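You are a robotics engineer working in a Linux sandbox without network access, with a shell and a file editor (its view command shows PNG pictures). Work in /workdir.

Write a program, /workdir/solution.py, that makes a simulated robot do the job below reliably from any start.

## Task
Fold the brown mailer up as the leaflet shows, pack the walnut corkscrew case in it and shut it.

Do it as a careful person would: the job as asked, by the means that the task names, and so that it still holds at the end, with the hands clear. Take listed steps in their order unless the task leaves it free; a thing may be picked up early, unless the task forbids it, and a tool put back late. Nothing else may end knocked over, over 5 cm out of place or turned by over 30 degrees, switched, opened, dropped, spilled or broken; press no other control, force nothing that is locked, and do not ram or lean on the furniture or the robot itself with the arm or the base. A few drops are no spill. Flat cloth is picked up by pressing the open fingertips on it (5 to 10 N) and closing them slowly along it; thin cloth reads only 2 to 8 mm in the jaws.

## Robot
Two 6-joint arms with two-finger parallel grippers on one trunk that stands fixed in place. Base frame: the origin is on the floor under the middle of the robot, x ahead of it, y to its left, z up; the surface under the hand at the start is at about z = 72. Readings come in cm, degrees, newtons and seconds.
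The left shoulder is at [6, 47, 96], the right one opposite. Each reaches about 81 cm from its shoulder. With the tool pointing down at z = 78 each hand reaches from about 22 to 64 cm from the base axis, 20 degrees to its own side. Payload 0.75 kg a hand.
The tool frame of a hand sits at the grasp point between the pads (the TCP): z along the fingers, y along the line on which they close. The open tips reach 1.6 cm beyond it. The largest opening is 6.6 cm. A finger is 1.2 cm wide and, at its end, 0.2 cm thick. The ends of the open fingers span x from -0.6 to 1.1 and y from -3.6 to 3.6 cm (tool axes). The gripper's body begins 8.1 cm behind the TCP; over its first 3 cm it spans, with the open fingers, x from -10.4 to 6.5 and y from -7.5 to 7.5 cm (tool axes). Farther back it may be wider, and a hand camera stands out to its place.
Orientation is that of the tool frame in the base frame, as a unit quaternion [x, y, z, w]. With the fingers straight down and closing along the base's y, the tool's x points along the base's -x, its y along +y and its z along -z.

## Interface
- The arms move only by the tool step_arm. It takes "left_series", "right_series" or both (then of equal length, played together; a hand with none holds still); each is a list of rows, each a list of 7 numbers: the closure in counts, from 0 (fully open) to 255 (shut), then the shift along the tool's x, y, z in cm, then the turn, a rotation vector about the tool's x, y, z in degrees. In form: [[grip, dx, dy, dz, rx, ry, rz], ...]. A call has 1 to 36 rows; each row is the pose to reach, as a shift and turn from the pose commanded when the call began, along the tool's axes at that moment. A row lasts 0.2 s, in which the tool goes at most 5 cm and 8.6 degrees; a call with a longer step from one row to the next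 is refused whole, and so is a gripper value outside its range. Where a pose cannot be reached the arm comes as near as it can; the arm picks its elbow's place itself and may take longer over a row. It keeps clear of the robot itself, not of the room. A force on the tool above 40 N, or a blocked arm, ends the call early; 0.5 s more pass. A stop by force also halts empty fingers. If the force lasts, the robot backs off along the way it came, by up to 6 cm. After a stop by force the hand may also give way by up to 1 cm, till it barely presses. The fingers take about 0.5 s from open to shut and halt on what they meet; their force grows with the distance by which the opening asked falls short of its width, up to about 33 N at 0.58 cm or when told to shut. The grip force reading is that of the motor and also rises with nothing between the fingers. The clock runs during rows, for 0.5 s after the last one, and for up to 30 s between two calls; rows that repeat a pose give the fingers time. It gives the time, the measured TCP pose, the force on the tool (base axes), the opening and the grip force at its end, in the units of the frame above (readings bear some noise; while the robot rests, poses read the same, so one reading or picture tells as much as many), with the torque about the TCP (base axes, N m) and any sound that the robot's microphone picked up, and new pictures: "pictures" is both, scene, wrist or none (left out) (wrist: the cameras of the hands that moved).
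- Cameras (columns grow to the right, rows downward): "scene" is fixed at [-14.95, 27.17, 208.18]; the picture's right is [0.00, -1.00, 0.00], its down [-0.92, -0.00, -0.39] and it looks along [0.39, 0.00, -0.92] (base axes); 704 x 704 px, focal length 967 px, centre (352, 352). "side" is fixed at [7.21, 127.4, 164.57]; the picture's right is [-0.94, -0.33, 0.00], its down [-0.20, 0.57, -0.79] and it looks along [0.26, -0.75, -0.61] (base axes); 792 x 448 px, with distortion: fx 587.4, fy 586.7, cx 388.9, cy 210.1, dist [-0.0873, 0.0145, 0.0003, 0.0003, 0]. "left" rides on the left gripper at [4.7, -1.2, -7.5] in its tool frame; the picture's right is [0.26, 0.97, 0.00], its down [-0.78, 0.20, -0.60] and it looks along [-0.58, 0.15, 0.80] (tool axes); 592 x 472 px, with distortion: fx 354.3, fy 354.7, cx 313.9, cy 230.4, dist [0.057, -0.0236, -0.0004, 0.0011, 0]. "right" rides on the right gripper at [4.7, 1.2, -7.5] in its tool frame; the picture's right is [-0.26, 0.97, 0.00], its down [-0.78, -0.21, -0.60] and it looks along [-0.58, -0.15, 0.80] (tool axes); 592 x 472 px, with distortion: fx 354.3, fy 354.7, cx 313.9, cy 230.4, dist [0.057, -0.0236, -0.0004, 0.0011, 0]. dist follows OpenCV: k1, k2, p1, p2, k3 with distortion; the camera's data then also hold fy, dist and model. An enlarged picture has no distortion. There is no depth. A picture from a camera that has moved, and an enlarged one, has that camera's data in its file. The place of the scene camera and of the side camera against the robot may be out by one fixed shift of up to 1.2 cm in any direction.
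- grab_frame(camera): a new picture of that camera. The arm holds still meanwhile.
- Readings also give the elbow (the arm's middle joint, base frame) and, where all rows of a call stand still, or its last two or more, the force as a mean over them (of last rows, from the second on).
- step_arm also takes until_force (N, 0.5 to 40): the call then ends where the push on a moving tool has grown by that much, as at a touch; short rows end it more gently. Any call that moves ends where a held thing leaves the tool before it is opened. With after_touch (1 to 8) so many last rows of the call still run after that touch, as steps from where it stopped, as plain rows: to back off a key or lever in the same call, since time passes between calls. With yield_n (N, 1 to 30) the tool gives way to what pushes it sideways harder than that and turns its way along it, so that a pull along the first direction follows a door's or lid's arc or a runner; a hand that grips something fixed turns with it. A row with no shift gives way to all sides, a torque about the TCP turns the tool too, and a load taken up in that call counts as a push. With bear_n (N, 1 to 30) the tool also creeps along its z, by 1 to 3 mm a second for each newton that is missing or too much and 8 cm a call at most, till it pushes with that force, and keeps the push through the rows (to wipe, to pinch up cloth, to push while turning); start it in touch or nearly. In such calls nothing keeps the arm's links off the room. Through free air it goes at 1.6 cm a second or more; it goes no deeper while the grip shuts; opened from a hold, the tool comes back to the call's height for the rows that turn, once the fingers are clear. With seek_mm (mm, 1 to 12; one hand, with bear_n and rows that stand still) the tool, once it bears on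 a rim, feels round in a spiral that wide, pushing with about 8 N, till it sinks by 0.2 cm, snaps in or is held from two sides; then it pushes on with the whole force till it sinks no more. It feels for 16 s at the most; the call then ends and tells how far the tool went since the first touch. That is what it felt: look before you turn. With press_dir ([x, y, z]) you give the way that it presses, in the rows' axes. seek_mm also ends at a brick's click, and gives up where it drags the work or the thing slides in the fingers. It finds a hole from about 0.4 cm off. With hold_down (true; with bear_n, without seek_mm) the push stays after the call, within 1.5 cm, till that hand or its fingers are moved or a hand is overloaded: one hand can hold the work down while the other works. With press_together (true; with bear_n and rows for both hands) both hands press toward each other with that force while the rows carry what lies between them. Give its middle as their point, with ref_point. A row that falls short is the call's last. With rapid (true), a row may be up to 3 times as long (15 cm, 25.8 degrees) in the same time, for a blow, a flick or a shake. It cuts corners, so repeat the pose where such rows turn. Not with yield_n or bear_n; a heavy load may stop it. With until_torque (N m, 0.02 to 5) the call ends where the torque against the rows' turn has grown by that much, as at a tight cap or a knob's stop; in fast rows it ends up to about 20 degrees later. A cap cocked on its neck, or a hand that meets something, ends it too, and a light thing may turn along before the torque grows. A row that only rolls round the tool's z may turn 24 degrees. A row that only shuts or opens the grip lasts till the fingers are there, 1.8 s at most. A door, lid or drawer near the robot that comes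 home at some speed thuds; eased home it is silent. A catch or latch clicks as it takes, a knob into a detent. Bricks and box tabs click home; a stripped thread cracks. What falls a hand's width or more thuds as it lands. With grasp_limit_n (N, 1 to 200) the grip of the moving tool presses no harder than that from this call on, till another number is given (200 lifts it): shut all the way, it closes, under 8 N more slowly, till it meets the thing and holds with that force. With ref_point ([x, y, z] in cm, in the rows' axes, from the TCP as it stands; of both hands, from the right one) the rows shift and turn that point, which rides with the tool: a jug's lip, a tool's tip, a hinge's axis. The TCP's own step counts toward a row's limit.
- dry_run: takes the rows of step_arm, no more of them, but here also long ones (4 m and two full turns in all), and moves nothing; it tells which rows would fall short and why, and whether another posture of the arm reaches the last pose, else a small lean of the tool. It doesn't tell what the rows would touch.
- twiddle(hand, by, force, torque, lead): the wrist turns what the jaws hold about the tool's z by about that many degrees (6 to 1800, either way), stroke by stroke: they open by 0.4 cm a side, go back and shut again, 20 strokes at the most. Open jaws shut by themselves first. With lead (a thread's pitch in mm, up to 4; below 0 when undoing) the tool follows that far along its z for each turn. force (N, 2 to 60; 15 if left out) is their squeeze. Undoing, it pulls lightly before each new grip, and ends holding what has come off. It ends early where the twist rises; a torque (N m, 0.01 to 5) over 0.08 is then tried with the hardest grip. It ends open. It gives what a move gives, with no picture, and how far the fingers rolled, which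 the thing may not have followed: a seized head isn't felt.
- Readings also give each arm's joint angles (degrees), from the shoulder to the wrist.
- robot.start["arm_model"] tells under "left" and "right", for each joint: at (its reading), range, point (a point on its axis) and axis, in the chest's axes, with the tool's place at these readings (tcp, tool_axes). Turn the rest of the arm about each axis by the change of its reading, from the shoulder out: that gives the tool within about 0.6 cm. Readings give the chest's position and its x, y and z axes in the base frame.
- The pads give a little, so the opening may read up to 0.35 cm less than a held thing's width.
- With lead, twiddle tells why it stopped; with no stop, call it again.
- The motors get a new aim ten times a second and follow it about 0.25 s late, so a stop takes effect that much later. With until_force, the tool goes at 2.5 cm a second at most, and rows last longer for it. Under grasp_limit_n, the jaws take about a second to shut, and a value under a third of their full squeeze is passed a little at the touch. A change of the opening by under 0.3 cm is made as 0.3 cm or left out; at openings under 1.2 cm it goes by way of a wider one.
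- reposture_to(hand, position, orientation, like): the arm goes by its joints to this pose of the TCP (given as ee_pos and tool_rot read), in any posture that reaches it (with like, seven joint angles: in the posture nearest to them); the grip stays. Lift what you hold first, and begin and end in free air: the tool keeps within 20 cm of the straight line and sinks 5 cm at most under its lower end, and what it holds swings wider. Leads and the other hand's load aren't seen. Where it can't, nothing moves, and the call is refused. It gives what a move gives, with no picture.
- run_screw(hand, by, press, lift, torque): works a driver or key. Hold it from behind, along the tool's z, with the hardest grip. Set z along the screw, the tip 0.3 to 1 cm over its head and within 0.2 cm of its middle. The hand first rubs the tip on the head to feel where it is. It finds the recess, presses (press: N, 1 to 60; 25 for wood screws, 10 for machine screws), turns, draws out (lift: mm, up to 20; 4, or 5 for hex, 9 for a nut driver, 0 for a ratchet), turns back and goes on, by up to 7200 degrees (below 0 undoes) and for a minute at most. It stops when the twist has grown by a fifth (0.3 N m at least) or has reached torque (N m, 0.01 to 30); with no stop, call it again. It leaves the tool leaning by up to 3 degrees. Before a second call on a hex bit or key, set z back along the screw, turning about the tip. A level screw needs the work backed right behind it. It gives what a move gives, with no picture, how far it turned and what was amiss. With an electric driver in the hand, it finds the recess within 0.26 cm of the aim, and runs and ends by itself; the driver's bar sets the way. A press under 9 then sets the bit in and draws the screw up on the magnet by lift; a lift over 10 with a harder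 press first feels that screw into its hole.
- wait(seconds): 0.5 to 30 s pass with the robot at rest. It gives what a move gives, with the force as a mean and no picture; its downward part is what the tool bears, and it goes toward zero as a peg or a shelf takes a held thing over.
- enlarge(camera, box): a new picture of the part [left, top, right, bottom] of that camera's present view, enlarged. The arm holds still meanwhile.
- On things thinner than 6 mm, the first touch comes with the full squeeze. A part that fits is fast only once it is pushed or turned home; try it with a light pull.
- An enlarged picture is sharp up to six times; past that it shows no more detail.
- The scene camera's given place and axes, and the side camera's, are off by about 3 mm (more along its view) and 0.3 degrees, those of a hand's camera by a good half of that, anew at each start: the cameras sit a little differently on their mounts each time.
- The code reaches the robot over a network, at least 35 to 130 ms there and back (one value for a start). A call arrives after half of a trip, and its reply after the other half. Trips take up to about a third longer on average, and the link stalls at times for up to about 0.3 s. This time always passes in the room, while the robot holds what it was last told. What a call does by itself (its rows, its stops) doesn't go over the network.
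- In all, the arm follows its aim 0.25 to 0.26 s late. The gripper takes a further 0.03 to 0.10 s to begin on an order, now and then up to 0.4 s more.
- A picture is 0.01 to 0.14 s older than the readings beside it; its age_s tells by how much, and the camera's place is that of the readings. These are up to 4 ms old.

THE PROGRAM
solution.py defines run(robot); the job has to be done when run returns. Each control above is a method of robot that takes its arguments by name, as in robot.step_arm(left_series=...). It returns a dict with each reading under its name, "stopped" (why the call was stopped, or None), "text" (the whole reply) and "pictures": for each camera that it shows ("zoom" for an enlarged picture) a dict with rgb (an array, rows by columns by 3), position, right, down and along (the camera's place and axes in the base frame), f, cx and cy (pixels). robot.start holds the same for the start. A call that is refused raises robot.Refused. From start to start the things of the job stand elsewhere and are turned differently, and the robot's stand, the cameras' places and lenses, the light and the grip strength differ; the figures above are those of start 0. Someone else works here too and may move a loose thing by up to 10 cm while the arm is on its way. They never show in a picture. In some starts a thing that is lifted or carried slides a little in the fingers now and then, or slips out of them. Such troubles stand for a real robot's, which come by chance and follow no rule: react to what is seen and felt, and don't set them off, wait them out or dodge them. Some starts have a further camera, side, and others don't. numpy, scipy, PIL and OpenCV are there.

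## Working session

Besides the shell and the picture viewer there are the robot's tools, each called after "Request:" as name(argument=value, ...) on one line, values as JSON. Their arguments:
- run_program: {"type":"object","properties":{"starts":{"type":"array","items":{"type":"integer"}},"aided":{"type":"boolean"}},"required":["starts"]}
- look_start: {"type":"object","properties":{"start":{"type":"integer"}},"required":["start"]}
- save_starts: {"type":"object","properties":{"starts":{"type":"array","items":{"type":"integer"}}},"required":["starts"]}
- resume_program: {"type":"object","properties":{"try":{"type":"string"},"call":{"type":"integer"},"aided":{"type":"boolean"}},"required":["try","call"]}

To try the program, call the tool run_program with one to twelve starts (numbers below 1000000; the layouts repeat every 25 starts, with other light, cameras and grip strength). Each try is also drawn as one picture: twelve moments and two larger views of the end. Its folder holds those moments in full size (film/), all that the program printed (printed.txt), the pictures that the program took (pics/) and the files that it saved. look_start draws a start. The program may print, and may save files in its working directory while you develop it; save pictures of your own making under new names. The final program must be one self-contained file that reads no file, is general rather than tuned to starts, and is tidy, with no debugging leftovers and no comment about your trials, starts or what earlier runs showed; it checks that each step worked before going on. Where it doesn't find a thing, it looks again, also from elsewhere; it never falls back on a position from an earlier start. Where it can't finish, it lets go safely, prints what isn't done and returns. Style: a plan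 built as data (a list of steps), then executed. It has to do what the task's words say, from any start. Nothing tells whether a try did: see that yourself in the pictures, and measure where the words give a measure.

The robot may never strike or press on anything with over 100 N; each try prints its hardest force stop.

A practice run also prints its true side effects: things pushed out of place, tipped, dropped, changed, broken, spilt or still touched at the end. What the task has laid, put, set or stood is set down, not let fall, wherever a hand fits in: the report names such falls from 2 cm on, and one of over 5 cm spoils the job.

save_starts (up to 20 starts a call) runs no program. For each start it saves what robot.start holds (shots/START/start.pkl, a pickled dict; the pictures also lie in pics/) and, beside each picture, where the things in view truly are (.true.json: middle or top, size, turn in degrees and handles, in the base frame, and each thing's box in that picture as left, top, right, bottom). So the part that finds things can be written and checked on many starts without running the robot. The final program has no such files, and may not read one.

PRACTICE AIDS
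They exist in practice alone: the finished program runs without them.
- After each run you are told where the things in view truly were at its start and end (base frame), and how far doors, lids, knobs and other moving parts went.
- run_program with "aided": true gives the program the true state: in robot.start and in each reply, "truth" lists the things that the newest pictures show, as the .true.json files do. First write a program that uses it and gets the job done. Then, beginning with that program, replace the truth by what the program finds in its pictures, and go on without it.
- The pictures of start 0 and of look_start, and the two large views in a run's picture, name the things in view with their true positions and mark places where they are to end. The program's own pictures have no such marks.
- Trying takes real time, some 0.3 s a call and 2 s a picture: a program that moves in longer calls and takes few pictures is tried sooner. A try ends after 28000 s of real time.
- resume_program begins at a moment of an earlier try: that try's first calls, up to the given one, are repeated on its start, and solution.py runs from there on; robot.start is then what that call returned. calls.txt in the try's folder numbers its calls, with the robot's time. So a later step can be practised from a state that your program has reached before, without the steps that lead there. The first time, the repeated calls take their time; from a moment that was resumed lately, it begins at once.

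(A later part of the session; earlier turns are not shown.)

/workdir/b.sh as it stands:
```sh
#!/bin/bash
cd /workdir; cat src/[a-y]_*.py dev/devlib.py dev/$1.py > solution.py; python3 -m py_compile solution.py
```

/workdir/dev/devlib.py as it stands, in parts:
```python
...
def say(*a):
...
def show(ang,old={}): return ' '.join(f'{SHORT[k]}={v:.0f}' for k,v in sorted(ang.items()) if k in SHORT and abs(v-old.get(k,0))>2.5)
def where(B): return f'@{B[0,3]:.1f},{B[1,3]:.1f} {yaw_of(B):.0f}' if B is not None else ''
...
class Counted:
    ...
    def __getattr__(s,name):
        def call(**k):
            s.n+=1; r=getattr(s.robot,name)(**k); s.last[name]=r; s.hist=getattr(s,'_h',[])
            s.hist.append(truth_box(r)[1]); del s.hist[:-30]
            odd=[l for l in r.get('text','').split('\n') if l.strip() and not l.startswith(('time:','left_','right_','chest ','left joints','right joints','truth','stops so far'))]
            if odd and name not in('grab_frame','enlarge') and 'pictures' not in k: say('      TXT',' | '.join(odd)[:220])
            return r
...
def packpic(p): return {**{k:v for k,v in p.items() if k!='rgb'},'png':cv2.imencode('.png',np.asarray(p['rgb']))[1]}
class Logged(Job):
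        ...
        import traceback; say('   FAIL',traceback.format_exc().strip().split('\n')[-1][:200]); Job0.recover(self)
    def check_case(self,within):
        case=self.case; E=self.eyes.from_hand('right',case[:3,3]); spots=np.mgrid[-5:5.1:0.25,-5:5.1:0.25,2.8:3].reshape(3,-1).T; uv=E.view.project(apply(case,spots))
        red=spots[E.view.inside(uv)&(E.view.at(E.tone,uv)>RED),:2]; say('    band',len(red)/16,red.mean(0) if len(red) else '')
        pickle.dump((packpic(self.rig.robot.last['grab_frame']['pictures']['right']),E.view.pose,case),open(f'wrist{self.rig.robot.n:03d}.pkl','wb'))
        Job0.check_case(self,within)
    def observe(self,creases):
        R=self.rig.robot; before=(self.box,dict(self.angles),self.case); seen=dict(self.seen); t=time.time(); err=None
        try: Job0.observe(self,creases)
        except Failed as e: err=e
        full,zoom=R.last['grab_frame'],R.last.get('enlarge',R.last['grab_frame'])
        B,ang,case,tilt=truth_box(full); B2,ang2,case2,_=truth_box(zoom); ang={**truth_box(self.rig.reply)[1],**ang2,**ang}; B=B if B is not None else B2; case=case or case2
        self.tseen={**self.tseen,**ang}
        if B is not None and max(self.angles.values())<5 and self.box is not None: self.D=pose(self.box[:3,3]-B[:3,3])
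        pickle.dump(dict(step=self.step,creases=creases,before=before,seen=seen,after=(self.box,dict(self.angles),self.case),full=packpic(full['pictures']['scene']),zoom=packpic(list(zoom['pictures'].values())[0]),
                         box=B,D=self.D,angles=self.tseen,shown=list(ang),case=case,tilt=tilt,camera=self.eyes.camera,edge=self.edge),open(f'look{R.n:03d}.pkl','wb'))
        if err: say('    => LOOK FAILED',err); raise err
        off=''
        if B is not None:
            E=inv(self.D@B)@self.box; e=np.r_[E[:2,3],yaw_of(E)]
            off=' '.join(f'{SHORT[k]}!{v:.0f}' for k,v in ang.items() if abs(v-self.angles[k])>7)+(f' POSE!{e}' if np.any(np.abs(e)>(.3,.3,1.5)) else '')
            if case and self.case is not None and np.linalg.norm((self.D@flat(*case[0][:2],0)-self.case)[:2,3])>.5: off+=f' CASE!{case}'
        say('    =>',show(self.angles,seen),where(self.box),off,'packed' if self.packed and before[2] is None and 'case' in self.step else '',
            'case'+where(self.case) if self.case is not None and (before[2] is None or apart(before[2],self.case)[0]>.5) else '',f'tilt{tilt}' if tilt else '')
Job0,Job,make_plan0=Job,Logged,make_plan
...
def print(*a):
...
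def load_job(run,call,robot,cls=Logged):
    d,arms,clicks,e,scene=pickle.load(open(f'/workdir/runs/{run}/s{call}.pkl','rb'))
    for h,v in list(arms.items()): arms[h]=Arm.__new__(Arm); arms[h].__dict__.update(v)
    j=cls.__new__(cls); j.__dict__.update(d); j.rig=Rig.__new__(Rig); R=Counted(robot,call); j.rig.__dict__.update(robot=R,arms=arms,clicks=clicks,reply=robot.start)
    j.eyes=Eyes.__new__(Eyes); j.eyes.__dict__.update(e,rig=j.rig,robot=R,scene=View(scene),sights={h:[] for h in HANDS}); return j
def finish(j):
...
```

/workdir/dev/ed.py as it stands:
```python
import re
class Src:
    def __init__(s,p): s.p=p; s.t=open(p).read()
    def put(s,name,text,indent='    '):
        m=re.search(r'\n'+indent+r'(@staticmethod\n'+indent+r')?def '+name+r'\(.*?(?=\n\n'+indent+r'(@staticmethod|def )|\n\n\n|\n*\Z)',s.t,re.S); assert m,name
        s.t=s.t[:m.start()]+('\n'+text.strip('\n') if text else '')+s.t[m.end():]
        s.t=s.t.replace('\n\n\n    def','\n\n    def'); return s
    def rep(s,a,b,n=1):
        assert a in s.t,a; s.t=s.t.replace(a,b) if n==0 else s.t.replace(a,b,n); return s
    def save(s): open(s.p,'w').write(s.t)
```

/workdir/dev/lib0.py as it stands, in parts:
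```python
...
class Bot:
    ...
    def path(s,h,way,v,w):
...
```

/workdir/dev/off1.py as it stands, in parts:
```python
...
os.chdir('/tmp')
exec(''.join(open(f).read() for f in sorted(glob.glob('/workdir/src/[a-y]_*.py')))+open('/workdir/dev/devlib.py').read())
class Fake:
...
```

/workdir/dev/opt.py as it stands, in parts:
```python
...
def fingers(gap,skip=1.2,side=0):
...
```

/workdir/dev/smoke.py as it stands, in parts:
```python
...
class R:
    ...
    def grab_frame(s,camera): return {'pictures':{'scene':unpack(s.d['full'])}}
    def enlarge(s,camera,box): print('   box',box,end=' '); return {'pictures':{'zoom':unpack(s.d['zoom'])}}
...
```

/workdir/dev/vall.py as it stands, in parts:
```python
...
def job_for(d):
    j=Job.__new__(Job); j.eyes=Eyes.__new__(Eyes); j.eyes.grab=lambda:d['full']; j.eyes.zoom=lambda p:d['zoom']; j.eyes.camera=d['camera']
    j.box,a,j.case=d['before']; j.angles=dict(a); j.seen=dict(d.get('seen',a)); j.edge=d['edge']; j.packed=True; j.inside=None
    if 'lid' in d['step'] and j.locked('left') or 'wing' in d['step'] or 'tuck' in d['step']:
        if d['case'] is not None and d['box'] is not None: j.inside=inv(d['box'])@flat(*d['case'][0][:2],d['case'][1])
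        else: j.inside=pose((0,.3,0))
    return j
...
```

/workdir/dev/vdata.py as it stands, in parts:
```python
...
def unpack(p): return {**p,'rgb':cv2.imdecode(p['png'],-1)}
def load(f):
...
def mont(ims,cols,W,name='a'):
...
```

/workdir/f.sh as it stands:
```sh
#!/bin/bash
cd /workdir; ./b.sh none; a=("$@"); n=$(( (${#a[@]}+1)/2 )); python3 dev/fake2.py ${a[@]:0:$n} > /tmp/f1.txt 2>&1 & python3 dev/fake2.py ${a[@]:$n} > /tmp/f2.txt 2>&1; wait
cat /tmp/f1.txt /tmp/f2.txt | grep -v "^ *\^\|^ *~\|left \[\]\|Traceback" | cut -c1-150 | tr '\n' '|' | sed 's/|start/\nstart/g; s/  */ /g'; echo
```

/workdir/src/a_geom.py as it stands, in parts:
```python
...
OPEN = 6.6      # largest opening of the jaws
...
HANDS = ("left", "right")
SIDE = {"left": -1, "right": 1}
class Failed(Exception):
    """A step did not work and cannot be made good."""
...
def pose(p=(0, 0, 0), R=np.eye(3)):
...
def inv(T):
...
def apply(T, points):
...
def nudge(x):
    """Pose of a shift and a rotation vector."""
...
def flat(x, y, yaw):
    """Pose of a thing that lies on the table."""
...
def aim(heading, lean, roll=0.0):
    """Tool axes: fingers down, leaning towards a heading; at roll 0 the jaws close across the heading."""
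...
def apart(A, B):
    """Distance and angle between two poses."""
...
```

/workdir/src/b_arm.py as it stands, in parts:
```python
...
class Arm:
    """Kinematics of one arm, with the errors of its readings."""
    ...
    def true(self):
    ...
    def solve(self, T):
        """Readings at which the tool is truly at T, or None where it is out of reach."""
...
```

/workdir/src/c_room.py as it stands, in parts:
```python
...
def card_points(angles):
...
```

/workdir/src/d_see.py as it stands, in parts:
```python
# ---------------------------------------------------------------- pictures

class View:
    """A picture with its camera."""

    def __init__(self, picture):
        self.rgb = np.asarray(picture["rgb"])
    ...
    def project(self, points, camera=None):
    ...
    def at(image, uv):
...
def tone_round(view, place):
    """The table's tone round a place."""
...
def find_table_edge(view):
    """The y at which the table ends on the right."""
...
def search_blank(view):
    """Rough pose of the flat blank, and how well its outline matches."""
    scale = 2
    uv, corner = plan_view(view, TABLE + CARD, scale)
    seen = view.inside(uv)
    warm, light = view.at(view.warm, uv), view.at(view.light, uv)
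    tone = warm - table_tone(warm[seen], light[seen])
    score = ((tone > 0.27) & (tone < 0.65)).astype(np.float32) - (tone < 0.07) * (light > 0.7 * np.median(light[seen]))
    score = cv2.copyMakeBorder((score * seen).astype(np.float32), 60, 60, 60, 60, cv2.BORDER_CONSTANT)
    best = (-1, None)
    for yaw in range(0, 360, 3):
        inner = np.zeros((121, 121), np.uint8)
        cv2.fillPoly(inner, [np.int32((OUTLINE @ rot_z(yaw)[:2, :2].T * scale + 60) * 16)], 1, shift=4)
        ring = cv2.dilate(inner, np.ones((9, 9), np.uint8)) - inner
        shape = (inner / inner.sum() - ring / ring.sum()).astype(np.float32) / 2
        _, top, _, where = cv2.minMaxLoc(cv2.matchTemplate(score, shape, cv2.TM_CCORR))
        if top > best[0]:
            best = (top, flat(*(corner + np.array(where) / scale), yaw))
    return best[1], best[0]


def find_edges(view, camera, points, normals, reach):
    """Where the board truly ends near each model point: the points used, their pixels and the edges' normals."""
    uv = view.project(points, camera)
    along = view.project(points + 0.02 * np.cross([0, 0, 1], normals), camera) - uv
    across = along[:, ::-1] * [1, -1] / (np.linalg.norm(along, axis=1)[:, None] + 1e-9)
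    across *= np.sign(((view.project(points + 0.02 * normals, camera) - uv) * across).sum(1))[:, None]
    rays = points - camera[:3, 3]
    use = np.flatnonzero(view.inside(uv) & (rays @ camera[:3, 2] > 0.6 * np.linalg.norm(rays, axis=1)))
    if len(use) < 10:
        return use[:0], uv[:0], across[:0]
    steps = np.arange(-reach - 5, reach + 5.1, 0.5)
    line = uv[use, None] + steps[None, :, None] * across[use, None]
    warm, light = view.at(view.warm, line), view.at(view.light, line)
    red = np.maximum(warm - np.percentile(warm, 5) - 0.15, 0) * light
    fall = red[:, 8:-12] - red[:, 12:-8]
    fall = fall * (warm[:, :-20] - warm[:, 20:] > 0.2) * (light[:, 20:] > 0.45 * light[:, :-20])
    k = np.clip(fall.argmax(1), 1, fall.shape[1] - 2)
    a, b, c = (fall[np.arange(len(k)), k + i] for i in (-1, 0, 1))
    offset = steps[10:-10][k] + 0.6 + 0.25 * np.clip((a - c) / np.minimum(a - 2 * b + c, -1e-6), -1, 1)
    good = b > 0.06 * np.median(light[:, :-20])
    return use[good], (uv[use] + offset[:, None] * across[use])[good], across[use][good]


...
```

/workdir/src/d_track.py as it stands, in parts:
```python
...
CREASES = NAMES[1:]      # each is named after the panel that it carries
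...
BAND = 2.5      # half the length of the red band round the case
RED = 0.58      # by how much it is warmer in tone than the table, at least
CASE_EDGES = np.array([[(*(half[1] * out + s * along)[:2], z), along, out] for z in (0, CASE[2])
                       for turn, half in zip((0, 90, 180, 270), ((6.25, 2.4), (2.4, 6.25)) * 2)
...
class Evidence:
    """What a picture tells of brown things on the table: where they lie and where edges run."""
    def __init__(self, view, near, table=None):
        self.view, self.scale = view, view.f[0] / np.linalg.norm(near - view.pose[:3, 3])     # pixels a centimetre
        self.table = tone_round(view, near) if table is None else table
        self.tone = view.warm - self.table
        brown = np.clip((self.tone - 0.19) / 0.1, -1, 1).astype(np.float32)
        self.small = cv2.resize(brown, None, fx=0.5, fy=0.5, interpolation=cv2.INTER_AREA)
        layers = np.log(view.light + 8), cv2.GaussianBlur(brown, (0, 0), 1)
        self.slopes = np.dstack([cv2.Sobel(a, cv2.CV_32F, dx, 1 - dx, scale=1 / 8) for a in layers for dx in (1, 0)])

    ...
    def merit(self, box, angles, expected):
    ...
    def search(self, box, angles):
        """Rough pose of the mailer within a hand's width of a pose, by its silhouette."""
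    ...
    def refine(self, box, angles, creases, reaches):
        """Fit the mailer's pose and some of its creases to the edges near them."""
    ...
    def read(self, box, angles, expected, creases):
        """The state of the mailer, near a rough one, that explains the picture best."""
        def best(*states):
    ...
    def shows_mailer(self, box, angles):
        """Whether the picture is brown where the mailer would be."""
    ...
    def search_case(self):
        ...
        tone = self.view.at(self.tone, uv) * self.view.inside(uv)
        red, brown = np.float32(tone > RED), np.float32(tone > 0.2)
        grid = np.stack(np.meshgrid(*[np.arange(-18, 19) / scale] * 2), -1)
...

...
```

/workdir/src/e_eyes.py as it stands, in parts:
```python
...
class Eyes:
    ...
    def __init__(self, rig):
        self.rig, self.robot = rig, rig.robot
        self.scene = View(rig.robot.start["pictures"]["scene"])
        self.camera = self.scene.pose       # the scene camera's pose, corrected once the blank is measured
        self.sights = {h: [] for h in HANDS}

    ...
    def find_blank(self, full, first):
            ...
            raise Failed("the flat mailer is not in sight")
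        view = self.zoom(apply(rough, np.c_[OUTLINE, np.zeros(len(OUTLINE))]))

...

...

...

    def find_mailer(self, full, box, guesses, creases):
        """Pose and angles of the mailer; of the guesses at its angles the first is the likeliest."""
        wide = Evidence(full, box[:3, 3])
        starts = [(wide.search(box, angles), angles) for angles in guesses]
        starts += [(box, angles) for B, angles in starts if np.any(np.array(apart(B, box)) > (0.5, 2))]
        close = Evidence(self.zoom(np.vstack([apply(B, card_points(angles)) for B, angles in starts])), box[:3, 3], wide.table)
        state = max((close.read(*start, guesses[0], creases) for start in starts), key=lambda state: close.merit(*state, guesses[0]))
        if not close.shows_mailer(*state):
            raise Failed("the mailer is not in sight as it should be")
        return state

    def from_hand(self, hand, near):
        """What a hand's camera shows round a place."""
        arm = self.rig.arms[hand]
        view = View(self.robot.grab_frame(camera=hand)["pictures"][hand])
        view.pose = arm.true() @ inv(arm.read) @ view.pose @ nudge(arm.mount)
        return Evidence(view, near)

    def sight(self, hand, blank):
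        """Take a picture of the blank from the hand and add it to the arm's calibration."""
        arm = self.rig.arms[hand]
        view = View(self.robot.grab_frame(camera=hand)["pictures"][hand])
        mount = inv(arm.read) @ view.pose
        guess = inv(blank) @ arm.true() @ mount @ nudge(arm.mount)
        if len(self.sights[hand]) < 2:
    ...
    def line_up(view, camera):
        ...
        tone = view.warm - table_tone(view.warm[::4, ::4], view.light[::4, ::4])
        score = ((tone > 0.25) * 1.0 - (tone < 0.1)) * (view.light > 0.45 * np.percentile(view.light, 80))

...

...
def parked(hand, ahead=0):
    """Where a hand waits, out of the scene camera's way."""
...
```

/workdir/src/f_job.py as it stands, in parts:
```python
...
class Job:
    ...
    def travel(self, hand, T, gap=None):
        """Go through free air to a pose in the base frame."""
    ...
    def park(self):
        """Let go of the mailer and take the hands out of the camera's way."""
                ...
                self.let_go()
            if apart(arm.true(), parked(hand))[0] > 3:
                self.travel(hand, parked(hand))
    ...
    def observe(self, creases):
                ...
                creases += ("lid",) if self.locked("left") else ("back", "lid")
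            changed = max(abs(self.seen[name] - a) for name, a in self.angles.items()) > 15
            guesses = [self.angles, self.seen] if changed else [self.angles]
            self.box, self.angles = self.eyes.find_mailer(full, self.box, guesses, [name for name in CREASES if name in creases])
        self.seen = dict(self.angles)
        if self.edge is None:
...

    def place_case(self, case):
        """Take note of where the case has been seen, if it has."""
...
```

```bash
cd /workdir; cat > dev/vtone.py <<'EOF'
exec(open('/workdir/dev/vdata.py').read())
import json
def things(k,cam='scene'):
    j=json.load(open(f'/workdir/shots/{k}/pics/000_{cam}.true.json')); j=j if isinstance(j,list) else [v for v in j.values() if isinstance(v,list)][0]
    return {t['name']:t for t in j}
KS=sorted(int(k) for k in os.listdir('/workdir/shots'))
def truth(k):
    T={}
    for c in ('left','right','scene'): T.update(things(k,c))
    m=T['brown mailer']; c=[t for n,t in T.items() if 'walnut' in n]
    return flat(*m['centre'][:2],m['yaw']),(flat(*c[0]['centre'][:2],c[0]['yaw']) if c else None)
if __name__=='__main__':
  rows=[]
  for k in KS:
    s=pickle.load(open(f'/workdir/shots/{k}/start.pkl','rb')); B,C=truth(k); v=View(s['pictures']['scene'])
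    tab=tone_round(v,B[:3,3]); P=apply(B,card_points({})); uv=v.project(P); w=v.at(v.warm,uv)-tab; l=v.at(v.light,uv); ok=w>.12
    r=[k,tab,np.median(w[ok]),np.percentile(w[ok],20),np.percentile(w[ok],90),np.median(l[ok]),np.median(v.at(v.rgb[...,0].astype(float),uv)[ok])]
    if C is not None:
        g=np.mgrid[-1.8:1.9:.3,-1.8:1.9:.3,2.8:3].reshape(3,-1).T; e=np.vstack([g*(.5,1,1)+(s_,0,0) for s_ in (-4.5,4.5)])
        r+=[np.percentile(v.at(v.warm,v.project(apply(C,g)))-tab,60),np.median(v.at(v.warm,v.project(apply(C,e)))-tab)]
    else: r+=[np.nan]*2
    rows.append(r)
  R=np.array(rows); R=R[np.argsort(R[:,2])]
  print('k table card p20 p90 light R band wood band/card wood/card'); 
  for r in np.r_[R[:9],R[30:33],R[-5:]]: print(np.r_[r,r[7]/r[2],r[8]/r[2]])
  print('band',np.nanpercentile(R[:,7],[0,5,10,50,100]),'wood',np.nanpercentile(R[:,8],[0,5,50,95,100]),np.nanpercentile(R[:,7]/R[:,2],[0,5,10,50,100]),np.nanpercentile(R[:,8]/R[:,2],[0,5,50,95,100]))
  ims=[pickle.load(open(f'/workdir/shots/{int(k)}/start.pkl','rb'))['pictures']['scene']['rgb'][150:650,100:600] for k in list(R[:4,0])+list(R[-2:,0])]; mont(ims,3,330)
EOF
python3 dev/vtone.py
```

```text
k table card p20 p90 light R band wood band/card wood/card
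[ 24.    -0.09   0.27   0.26   0.27 149.91 183.87   0.85   0.37   3.19   1.41]
[ 49.    -0.04   0.27   0.26   0.27 160.27 204.37   0.97   0.4    3.63   1.5 ]
[ 61.    -0.11   0.27   0.26   0.28 137.81 164.79   0.91   0.38   3.36   1.4 ]
[ 83.    -0.04   0.27   0.27   0.28 129.6  166.43   1.     0.37   3.66   1.35]
[ 64.    -0.09   0.27   0.26   0.29 132.87 161.91   0.95   0.39   3.45   1.43]
[ 19.    -0.11   0.27   0.26   0.29 136.84 166.47   0.98   0.4    3.57   1.46]
[ 81.    -0.08   0.28   0.27   0.3  123.57 153.41   0.87   0.38   3.15   1.37]
[ 14.    -0.06   0.28   0.26   0.3  115.24 146.39   0.86   0.25   3.09   0.91]
[ 11.    -0.03   0.28   0.27   0.29 134.4  175.3    1.04   0.41   3.73   1.46]
[ 78.    -0.06   0.29   0.23   0.31  99.85 126.95   0.96   0.4    3.27   1.36]
[ 17.    -0.05   0.29   0.29   0.3  107.9  137.85   0.71   0.32   2.44   1.09]
[ 55.    -0.14   0.29   0.29   0.3  106.29 125.15   0.87   0.25   2.97   0.85]
[ 13.    -0.1    0.3    0.29   0.31 104.98 130.82   1.06   0.41   3.5    1.36]
[ 86.    -0.07   0.3    0.29   0.31 103.55 132.79   1.02   0.41   3.38   1.36]
[ 50.    -0.07   0.3    0.29   0.32  80.51 104.84   1.01   0.41   3.34   1.35]
[ 63.    -0.09   0.3    0.29   0.32  96.21 121.7    0.98   0.4    3.25   1.33]
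[ 16.    -0.16   0.31   0.3    0.32 101.18 119.82   1.02   0.41   3.34   1.35]
band [0.12 0.14 0.36 0.91 1.07] wood [0.12 0.15 0.39 0.41 0.42] [0.41 0.47 1.26 3.21 3.73] [0.4  0.52 1.34 1.43 1.5 ]
```

View /workdir/v/a.png

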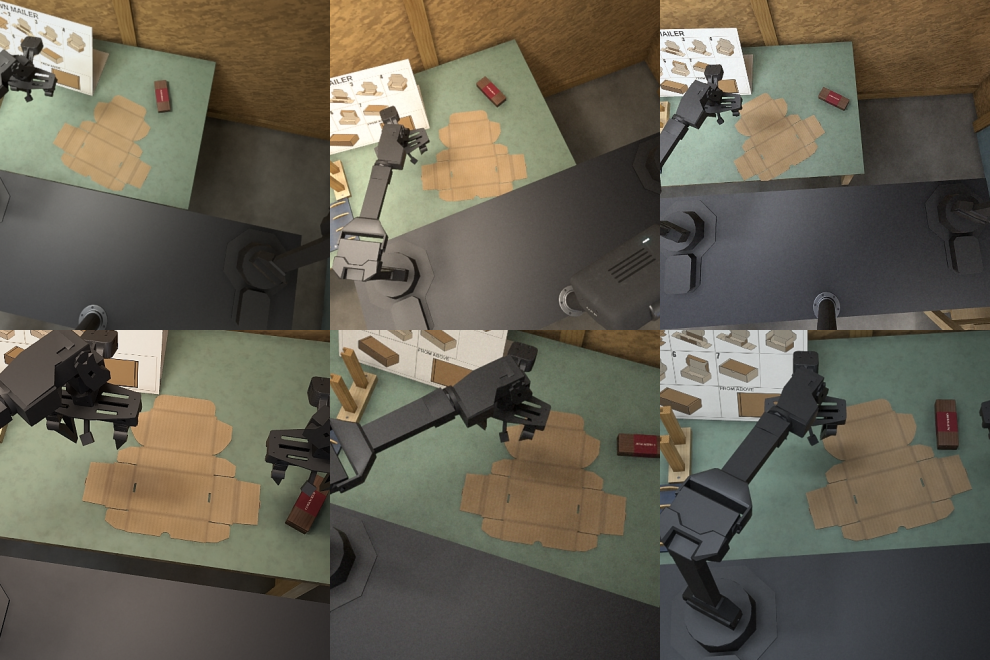

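```bash
cd /workdir; cat > /tmp/p3.py <<'EOF'
import sys; sys.path.insert(0,'/workdir/dev')
from ed import Src
s=Src('/workdir/src/d_see.py')
s.rep('''# ---------------------------------------------------------------- pictures

class View:''','''# ---------------------------------------------------------------- pictures

BROWN, RED = 0.19, 0.58     # by how much the board, and the band round the case, are warmer in tone than the table, at least


class View:''')
s.rep("(tone > 0.27) & (tone < 0.65)","(tone > BROWN) & (tone < RED)").rep("warm[:, 20:] > 0.2)","warm[:, 20:] > BROWN)").save()
s=Src('/workdir/src/d_track.py')
s.rep('RED = 0.58      # by how much it is warmer in tone than the table, at least\n','').rep("self.tone - 0.19","self.tone - BROWN").rep("np.float32(tone > 0.2)","np.float32(tone > BROWN)").save()
s=Src('/workdir/src/e_eyes.py'); s.rep("(tone > 0.25)","(tone > BROWN)").save()
EOF
python3 /tmp/p3.py; cat > /tmp/c3.py <<'EOF'
exec(open('/workdir/dev/vtone.py').read().split("if __name__")[0])
from multiprocessing import Pool
def one(k):
    s=pickle.load(open(f'/workdir/shots/{k}/start.pkl','rb')); B,C=truth(k); v=View(s['pictures']['scene']); T,m=search_blank(v); return k,m,*apart(T,B),find_table_edge(v)
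cv2.setNumThreads(1)
with Pool(2) as p: R=np.array(p.map(one,KS))
print(R[np.argsort(R[:,1])[:6]]); print(R[:,1:].max(0)); print([ (int(k%25),np.ptp(R[R[:,0]%25==k%25,4])) for k in range(25) if np.ptp(R[R[:,0]%25==k%25,4])>2])
for f in sorted(glob.glob('/workdir/runs/077_start49/look*.pkl')):
    d=load(f); print(search_blank(d['full'])[1].__round__(2),end=' ')
EOF
python3 /tmp/c3.py; cat src/d_track.py | grep -n "BAND\b" | head -3
```

```text
[[ 85.     0.62   0.36   1.   -32.75]
 [ 71.     0.65   0.28   1.   -23.25]
 [ 52.     0.67   0.54   0.   -23.  ]
 [  0.     0.69   0.22   1.   -17.75]
 [ 57.     0.7    0.89   0.   -17.75]
 [ 62.     0.7    0.2    1.   -28.25]]
[  0.94   1.99   2.   -12.25]
[(5, np.float64(2.75)), (9, np.float64(2.5)), (16, np.float64(5.0))]
0.87 0.9 0.87 0.9 0.87 0.9 0.87 0.9 0.87 0.9 0.87 0.9 0.87 51:BAND = 2.5      # half the length of the red band round the case
230:            band, top, ring = ((x < a) & (y < b) for a, b in ((BAND, 2.4), (6.25, 2.4), (8, 4.2)))
```

```bash
cd /workdir; cat > /tmp/p4.py <<'EOF'
import sys; sys.path.insert(0,'/workdir/dev')
from ed import Src
s=Src('/workdir/src/e_eyes.py')
s.put('grab','''
    def grab(self, camera="scene"):
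        view = View(self.robot.grab_frame(camera=camera)["pictures"][camera])
        arm = self.rig.arms.get(camera)
        view.pose = arm.true() @ inv(arm.read) @ view.pose @ nudge(arm.mount) if arm else self.camera
        return view
''')
s.put('zoom','''
    def zoom(self, full, points, camera="scene"):
        """An enlarged picture of the part of a view that holds these points."""
        uv = full.project(points)
        middle, half = (uv.max(0) + uv.min(0)) / 2, (uv.max(0) - uv.min(0)).max() / 2 + 16
        half = min(max(half, full.size.min() / 12), full.size.min() / 2)
        middle = np.clip(middle, half, full.size - half)
        box = [int(v) for v in (*(middle - half), *(middle + half))]
        view = View(self.robot.enlarge(camera=camera, box=box)["pictures"]["zoom"])
        view.pose = full.pose
        return view
''')
s.rep('''        self.scene = View(rig.robot.start["pictures"]["scene"])
        self.camera = self.scene.pose       # the scene camera's pose, corrected once the blank is measured
''','''        self.camera = View(rig.robot.start["pictures"]["scene"]).pose       # corrected once the blank is measured
''')
s.rep("self.zoom(apply(rough, np.c_","self.zoom(full, apply(rough, np.c_")
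s.put('find_mailer','''
    def find_mailer(self, full, box, guesses, creases):
        """The evidence, and the pose and angles of the mailer by it; of the guesses at its angles the first is the likeliest."""
        wide = Evidence(full, box[:3, 3])
        starts = [(wide.search(box, angles), angles) for angles in guesses]
        starts += [(box, angles) for B, angles in starts if np.any(np.array(apart(B, box)) > (0.5, 2))]
        points = np.vstack([apply(B, card_points(angles)) for B, angles in starts])
        close = Evidence(self.zoom(full, points), box[:3, 3], wide.table)
        state = max((close.read(*start, guesses[0], creases) for start in starts), key=lambda state: close.merit(*state, guesses[0]))
        if not close.shows_mailer(*state):
            raise Failed("the mailer is not in sight as it should be")
        return close, *state

    def confirm(self, hand, scene, box, guesses, creases):
        """Look at the mailer from a hand as well; gives the pose and angles that explain both views best."""
        def fitted(view, angles):
            return view.refine(box, angles, [], (0.8, 0.5, 0.3, 0.15))

        full = self.grab(hand)
        points = np.vstack([apply(box, card_points(angles)) for angles in guesses])
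        beside = Evidence(self.zoom(full, points, hand), box[:3, 3], tone_round(full, box[:3, 3]))
        readings = guesses[1:] + [beside.read(box, angles, guesses[0], creases)[1] for angles in guesses]
        return fitted(scene, max(readings, key=lambda angles: sum(view.merit(*fitted(view, angles), guesses[0]) for view in (scene, beside))))
''')
s.put('from_hand','''
    def from_hand(self, hand, near):
        """What a hand's camera shows round a place."""
        return Evidence(self.grab(hand), near)
''')
s.t=s.t.rstrip('\n')+'''


def vantage(hand, box):
    """Pose from which a hand's camera sees the mailer from the side, between the open fingers."""
    place = parked(hand)[:3, 3]
    return pose(place, aim(degrees(atan2(box[1, 3] - place[1], box[0, 3] - place[0])) + 8 * SIDE[hand], 8))


'''
s.save()
s=Src('/workdir/src/f_job.py')
s.rep('''            changed = max(abs(self.seen[name] - a) for name, a in self.angles.items()) > 15
            guesses = [self.angles, self.seen] if changed else [self.angles]
            self.box, self.angles = self.eyes.find_mailer(full, self.box, guesses, [name for name in CREASES if name in creases])
''','''            self.box, self.angles = self.read_folds(full, [name for name in CREASES if name in creases])
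''')
s.rep('''    def place_case(self, case):''','''    def read_folds(self, full, creases):
        """Pose and angles of the mailer; the tuck flap, and what is not as expected, are looked at from the side too."""
        changed = max(abs(self.seen[name] - a) for name, a in self.angles.items()) > 15
        scene, box, angles = self.eyes.find_mailer(full, self.box, [self.angles, self.seen][:1 + changed], creases)
        doubts = self.doubts(angles, creases)
        if doubts:
            hand = "right" if doubts[0].startswith("right") else "left"
            self.travel(hand, vantage(hand, box), OPEN)
            box, angles = self.eyes.confirm(hand, scene, box, [self.angles, angles], creases)
            self.park()
        return box, angles

    def doubts(self, angles, creases):
        return [name for name in creases if name == "tuck" or abs(angles[name] - self.angles[name]) > 15]

    def place_case(self, case):''')
s.rep("if apart(arm.true(), parked(hand))[0] > 3:","if np.any(np.array(apart(arm.true(), parked(hand))) > (3, 15)):")
s.save()
t=open('/workdir/dev/devlib.py').read()
t=t.replace('''            s.hist.append(''','''            if name in('grab_frame','enlarge'): s.last[name,k['camera']]=r
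            s.hist.append(''')
t=t.replace('''        try: Job0.observe(self,creases)
        except Failed as e: err=e
        full,zoom=R.last['grab_frame'],R.last.get('enlarge',R.last['grab_frame'])
''','''        for h in HANDS: R.last.pop(('enlarge',h),0)
        self.first=None; grab=self.eyes.grab; poses={}
        def grabbed(camera='scene'): v=grab(camera); poses[camera]=v.pose; return v
        self.eyes.grab=grabbed
        try: Job0.observe(self,creases)
        except Failed as e: err=e
        del self.eyes.grab
        full=R.last['grab_frame','scene']; zoom=R.last.get(('enlarge','scene'),full)
        side={h:(packpic(R.last['grab_frame',h]['pictures'][h]),packpic(R.last['enlarge',h]['pictures']['zoom']),poses[h]) for h in HANDS if ('enlarge',h) in R.last}
''')
t=t.replace("camera=self.eyes.camera,edge=self.edge)","camera=self.eyes.camera,edge=self.edge,side=side,first=self.first)")
t=t.replace("        say('    =>',show(self.angles,seen),where(self.box),off,","        if side and show(self.first,self.angles) and max(abs(v-self.angles[k]) for k,v in self.first.items())>7: off+=' (scene: '+show(self.first,self.angles)+')'\n        say('    =>',show(self.angles,seen),where(self.box),off,")
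t=t.replace("    def check_case(self,within):","    always=False\n    def doubts(self,angles,creases): self.first=dict(angles); return Job0.doubts(self,angles,creases) or (creases[::-1] if self.always else [])\n    def check_case(self,within):")
t=t.replace("scene=View(scene),","")
open('/workdir/dev/devlib.py','w').write(t)
open('/workdir/dev/alw.py','w').write("Logged.always=True\n")
t=open('/workdir/dev/vall.py').read()
t=t.replace("j.eyes.grab=lambda:d['full']; j.eyes.zoom=lambda p:d['zoom'];","""side={}
    for h,(a,b,T) in d.get('side',{}).items():
        side[h]=[View(unpack(a)),View(unpack(b))]
        for v in side[h]: v.pose=T
    V={'scene':(d['full'],d['zoom']),**side}
    j.eyes.grab=lambda c='scene':V[c][0]; j.eyes.zoom=lambda f,p,c='scene':V[c][1]; j.travel=j.park=lambda *a:0
    j.doubts=lambda a,c:[h for h in side if os.environ.get('ALW') or Job.doubts(j,a,c)];""")
open('/workdir/dev/vall.py','w').write(t)
EOF
python3 /tmp/p4.py; tail -15 src/e_eyes.py; head -3 src/f_job.py; cat dev/smoke.py | head -40; sed -n 1,40p dev/fake2.py
```

```text
                break
    return poses


def parked(hand, ahead=0):
    """Where a hand waits, out of the scene camera's way."""
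    return pose((29 + ahead, -SIDE[hand] * (33 + ahead / 4), TABLE + 32 + ahead / 4), aim(SIDE[hand] * (31 - ahead), 0))


def vantage(hand, box):
    """Pose from which a hand's camera sees the mailer from the side, between the open fingers."""
    place = parked(hand)[:3, 3]
    return pose(place, aim(degrees(atan2(box[1, 3] - place[1], box[0, 3] - place[0])) + 8 * SIDE[hand], 8))


# ---------------------------------------------------------------- folding
# Poses are written for the right hand in the mailer's frame; the left hand takes their mirror images.

exec(open('/workdir/dev/vdata.py').read())
class R:
    Refused=ZeroDivisionError
    def grab_frame(s,camera): return {'pictures':{'scene':unpack(s.d['full'])}}
    def enlarge(s,camera,box): print('   box',box,end=' '); return {'pictures':{'zoom':unpack(s.d['zoom'])}}
r=R(); r.start=pickle.load(open('/workdir/shots/8/start.pkl','rb')); j=Job(r)
for f in files('074_start8')[:1]+files('074_start8')[8::5]:
    r.d=d=pickle.load(open(f,'rb'))
    if j.box is not None: j.box=d['before'][0]; j.angles={n:d['before'][1][n] for n in CREASES}; j.seen=dict(j.angles)
    j.observe(tuple(d['creases'])); print(d['step'],j.box[:2,3],j.case is not None and j.case[:2,3],j.packed,j.edge)
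"""offline kinematic run of the whole plan: python3 dev/fake2.py [starts] ; env J=jitter, V=1 verbose"""
import sys,pickle,numpy as np,os,json,time
sys.path.insert(0,'/workdir'); os.chdir('/tmp')
import types,glob
S=types.ModuleType('S'); exec(compile(''.join(open(f).read() for f in sorted(glob.glob('/workdir/src/[a-y]_*.py'))),'/tmp/sol.py','exec'),S.__dict__); globals().update({k:v for k,v in S.__dict__.items() if k[:2]!='__'})
S.print=lambda name:J[0].begin(name) if name[0]!=' ' else print(name)
EDGE=json.load(open('/workdir/dev/edges.json'))
JIT=float(os.environ.get('J',0)); V=os.environ.get('V')
class Fake:
    Refused=ZeroDivisionError
    def __getattr__(s,n): return lambda **k: dict(time=0,text='click',stopped=None,pictures={},truth=[])
W0=dict(hh=99,plat=99,q5=99,dq=0,body=99,free=99,case=99); W=dict(W0); J=[]; CL=[0]
def least(k,v):
    W[k]=min(W[k],v)
def play(rig,paths,gaps=None,free=False,**o):
    rig.clicks+=1; n=max(len(p) for p in paths.values()); gaps=gaps if isinstance(gaps,dict) else dict.fromkeys(paths,gaps); j=J[0]; CL[0]+=n*.2+.7*np.ceil(n/36)
    card=cKDTree(apply(j.box,card_points(j.angles))); CS=j.case if j.case is not None else flat(0,0,0); case=cKDTree(apply(CS,CASE_POINTS))
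    for i in range(n):
        for h,p in paths.items():
            a=rig.arms[h]; q=p[min(i,len(p)-1)]; W['dq']=max(W['dq'],np.abs(q-a.goal).max()); a.goal=a.q=q; a.read=a.forward(q)
            if gaps.get(h) is not None:
                a.gap=a.opening=float(np.clip(np.broadcast_to(gaps[h],n)[i],0,6.6))
                if a.gap==0 and (apart(a.read,CS)[0]<3 and 'pull' not in TAG or 'loosen' in TAG[0]): a.gap=4.65
            P=apply(a.read,hand_points(a.gap)); least('q5',q[4])
            least('plat',np.hypot(np.maximum(P[:,0]-14,0),np.maximum(P[:,2]-87,0)).min())
            if not len(a.load): least('case',case.query(apply(a.read,GRIPPER))[0].min())
            if free: least('free',card.query(apply(a.read,np.vstack([GRIPPER,a.load])))[0].min())
        L,R=[apply(a.read,hand_points(a.gap)) for a in rig.arms.values()]; least('hh',cKDTree(L).query(R)[0].min())
    return True
S.Rig.play=play
def take(s,r): s.clicks+=1; return r
S.Rig.take=take
TAG=['']
LIM=dict(hh=2.5,plat=3.5,q5=12,body=1,free=1,case=1.5)
def flush():
    bad=[f'{k}={W[k]:.1f}' for k in LIM if W[k]<LIM[k]]+([f"dq={W['dq']:.0f}"] if W['dq']>16 else [])
    if 'wing' in TAG[0]: bad=[b for b in bad if b[:2]!='hh']
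    if 'pack' in TAG[0]: bad=[b for b in bad if b[:4]!='free']
    if bad or V: print('   ',f'{CL[0]:.0f}s',TAG[0],*bad)
    W.update(W0)
```

```bash
cd /workdir; sed -i 's/if a.gap==0 and (apart(a.read,CS)\[0\]<3 and .pull. not in TAG or .loosen. in TAG\[0\]): a.gap=4.65/&\n                elif a.gap==0: a.gap=.2/' dev/fake2.py; ./f.sh 0 5 9 23 | cut -c1-900; export OMP_NUM_THREADS=1; python3 dev/vall.py '075_start3' 9; ./b.sh alw; python3 - <<'EOF'
exec(open('/workdir/dev/vdata.py').read())
s=pickle.load(open('/workdir/shots/0/start.pkl','rb'))
for h in HANDS:
    a=Arm(h,s); v=View(s['pictures'][h]); mount=inv(a.read)@v.pose
    for B,A in ((flat(38,6.5,-90),{'front':88}),(flat(35,4.5,-85),{'front':88,'back':88}),(flat(40,1.5,-91),{'front':88,'back':88,'lid':90,'tuck':90,**{f'{h} {n}':90 for h in HANDS for n in ('outer','top','inner','wing','front ear','back ear')}})):
        T=vantage(h,B); uv=v.project(apply(B,card_points(A)),T@mount); print(h,uv.min(0),uv.max(0),a.solve(T))
EOF
```

```text
 File "/tmp/sol.py", line 1913, in execute| File "/tmp/sol.py", line 1365, in raise_front| File "/tmp/sol.py", line 1338, in check_hooked|S.Failed: the finger slipped off the edge| File "/tmp/sol.py", line 1913, in execute| File "/tmp/sol.py", line 1365, in raise_front| File "/tmp/sol.py", line 1338, in check_hooked|S.Failed: the finger slipped off the edge
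start 0 [53. -7.] 40 -17.75| stopped: the finger slipped off the edge| FAILED ['raise the front wall']
start 5 [ 43. -11.] 38 -23.0| 2s park q5=10.3 dq=21| 66s set the mailer square for the front wall plat=3.1| stopped: the finger slipped off the edge| FAILED ['raise the front wall']| File "/tmp/sol.py", line 1913, in execute| File "/tmp/sol.py", line 1365, in raise_front| File "/tmp/sol.py", line 1338, in check_hooked|S.Failed: the finger slipped off the edge| File "/tmp/sol.py", line 1913, in execute| File "/tmp/sol.py", line 1365, in raise_front| File "/tmp/sol.py", line 1338, in check_hooked|S.Failed: the finger slipped off the edge
start 9 [ 44. -14.] -29 -21.75| stopped: the finger slipped off the edge| FAILED ['raise the front wall']
start 23 [ 59. -12.] 135 -28.25| 3s park q5=10.3 dq=20| pull| stopped: the finger slipped off the edge| FAILED ['raise the front wall']|
1 time 4.8
pose med [-0.05  0.03 -0.1 ] 90% [0.05 0.03 0.1 ] max [0.05 0.03 0.1 ]
lfe 1 0.2 [0 0] | rfe 1 -0.0 [0 0] | 
(true/hoped/read)
left [230.08  72.13] [460.02 287.97] [ 26.56 -20.19 114.83   6.44  80.55 -53.47]
left [248.01  78.68] [372.65 363.31] [ 26.14 -19.66 114.38   7.    81.32 -60.79]
left [238.06 180.88] [356.19 299.71] [ 26.6  -20.23 114.86   6.4   80.5  -52.94]
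right [190.4  168.62] [384.47 324.86] [ 26.32 -19.7  114.39   6.92  81.21 -59.66]
right [254.21 152.26] [386.56 392.98] [ 26.12 -19.39 114.13   7.19  81.65 -63.61]
right [276.28 197.46] [384.88 308.89] [ 26.61 -20.07 114.71   6.53  80.67 -54.5 ]
```

```bash
cd /workdir; sed -i 's/^S.Rig.take=take/&\nS.Job.check_hooked=lambda *a:0/' dev/fake2.py; ./f.sh 0 5 9 23 | cut -c1-700;  ./b.sh alw
```

```text
start 0 [53. -7.] 40 -17.75| 146s raise the front wall q5=10.3 free=0.7 dq=21| 576s raise the left outer wall free=0.6| 616s roll in the left inner wall free=0.6| 658s set the mailer square for the lid free=0.6| left None 814s cpu 9
start 5 [ 43. -11.] 38 -23.0| 66s set the mailer square for the front wall plat=3.1| 174s raise the front wall q5=9.7 free=0.7 dq=21| 413s fold in the right back ear case=1.2| 605s raise the left outer wall free=0.6| 644s roll in the left inner wall free=0.6| 686s set the mailer square for the lid free=0.6| left None 842s cpu 9
start 9 [ 44. -14.] -29 -21.75| 188s raise the front wall q5=10.3 free=0.7 dq=20| 426s fold in the right back ear case=1.4| 618s raise the left outer wall free=0.6| 658s roll in the left inner wall free=0.6| 699s set the mailer square for the lid free=0.6| left None 856s cpu 9
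start 23 [ 59. -12.] 135 -28.25| pull| 159s raise the front wall q5=9.9 free=0.7 dq=20| 398s fold in the right back ear case=1.2| 590s raise the left outer wall free=0.6| 629s roll in the left inner wall free=0.6| 671s set the mailer square for the lid free=0.6| left None 827s cpu 9|
```

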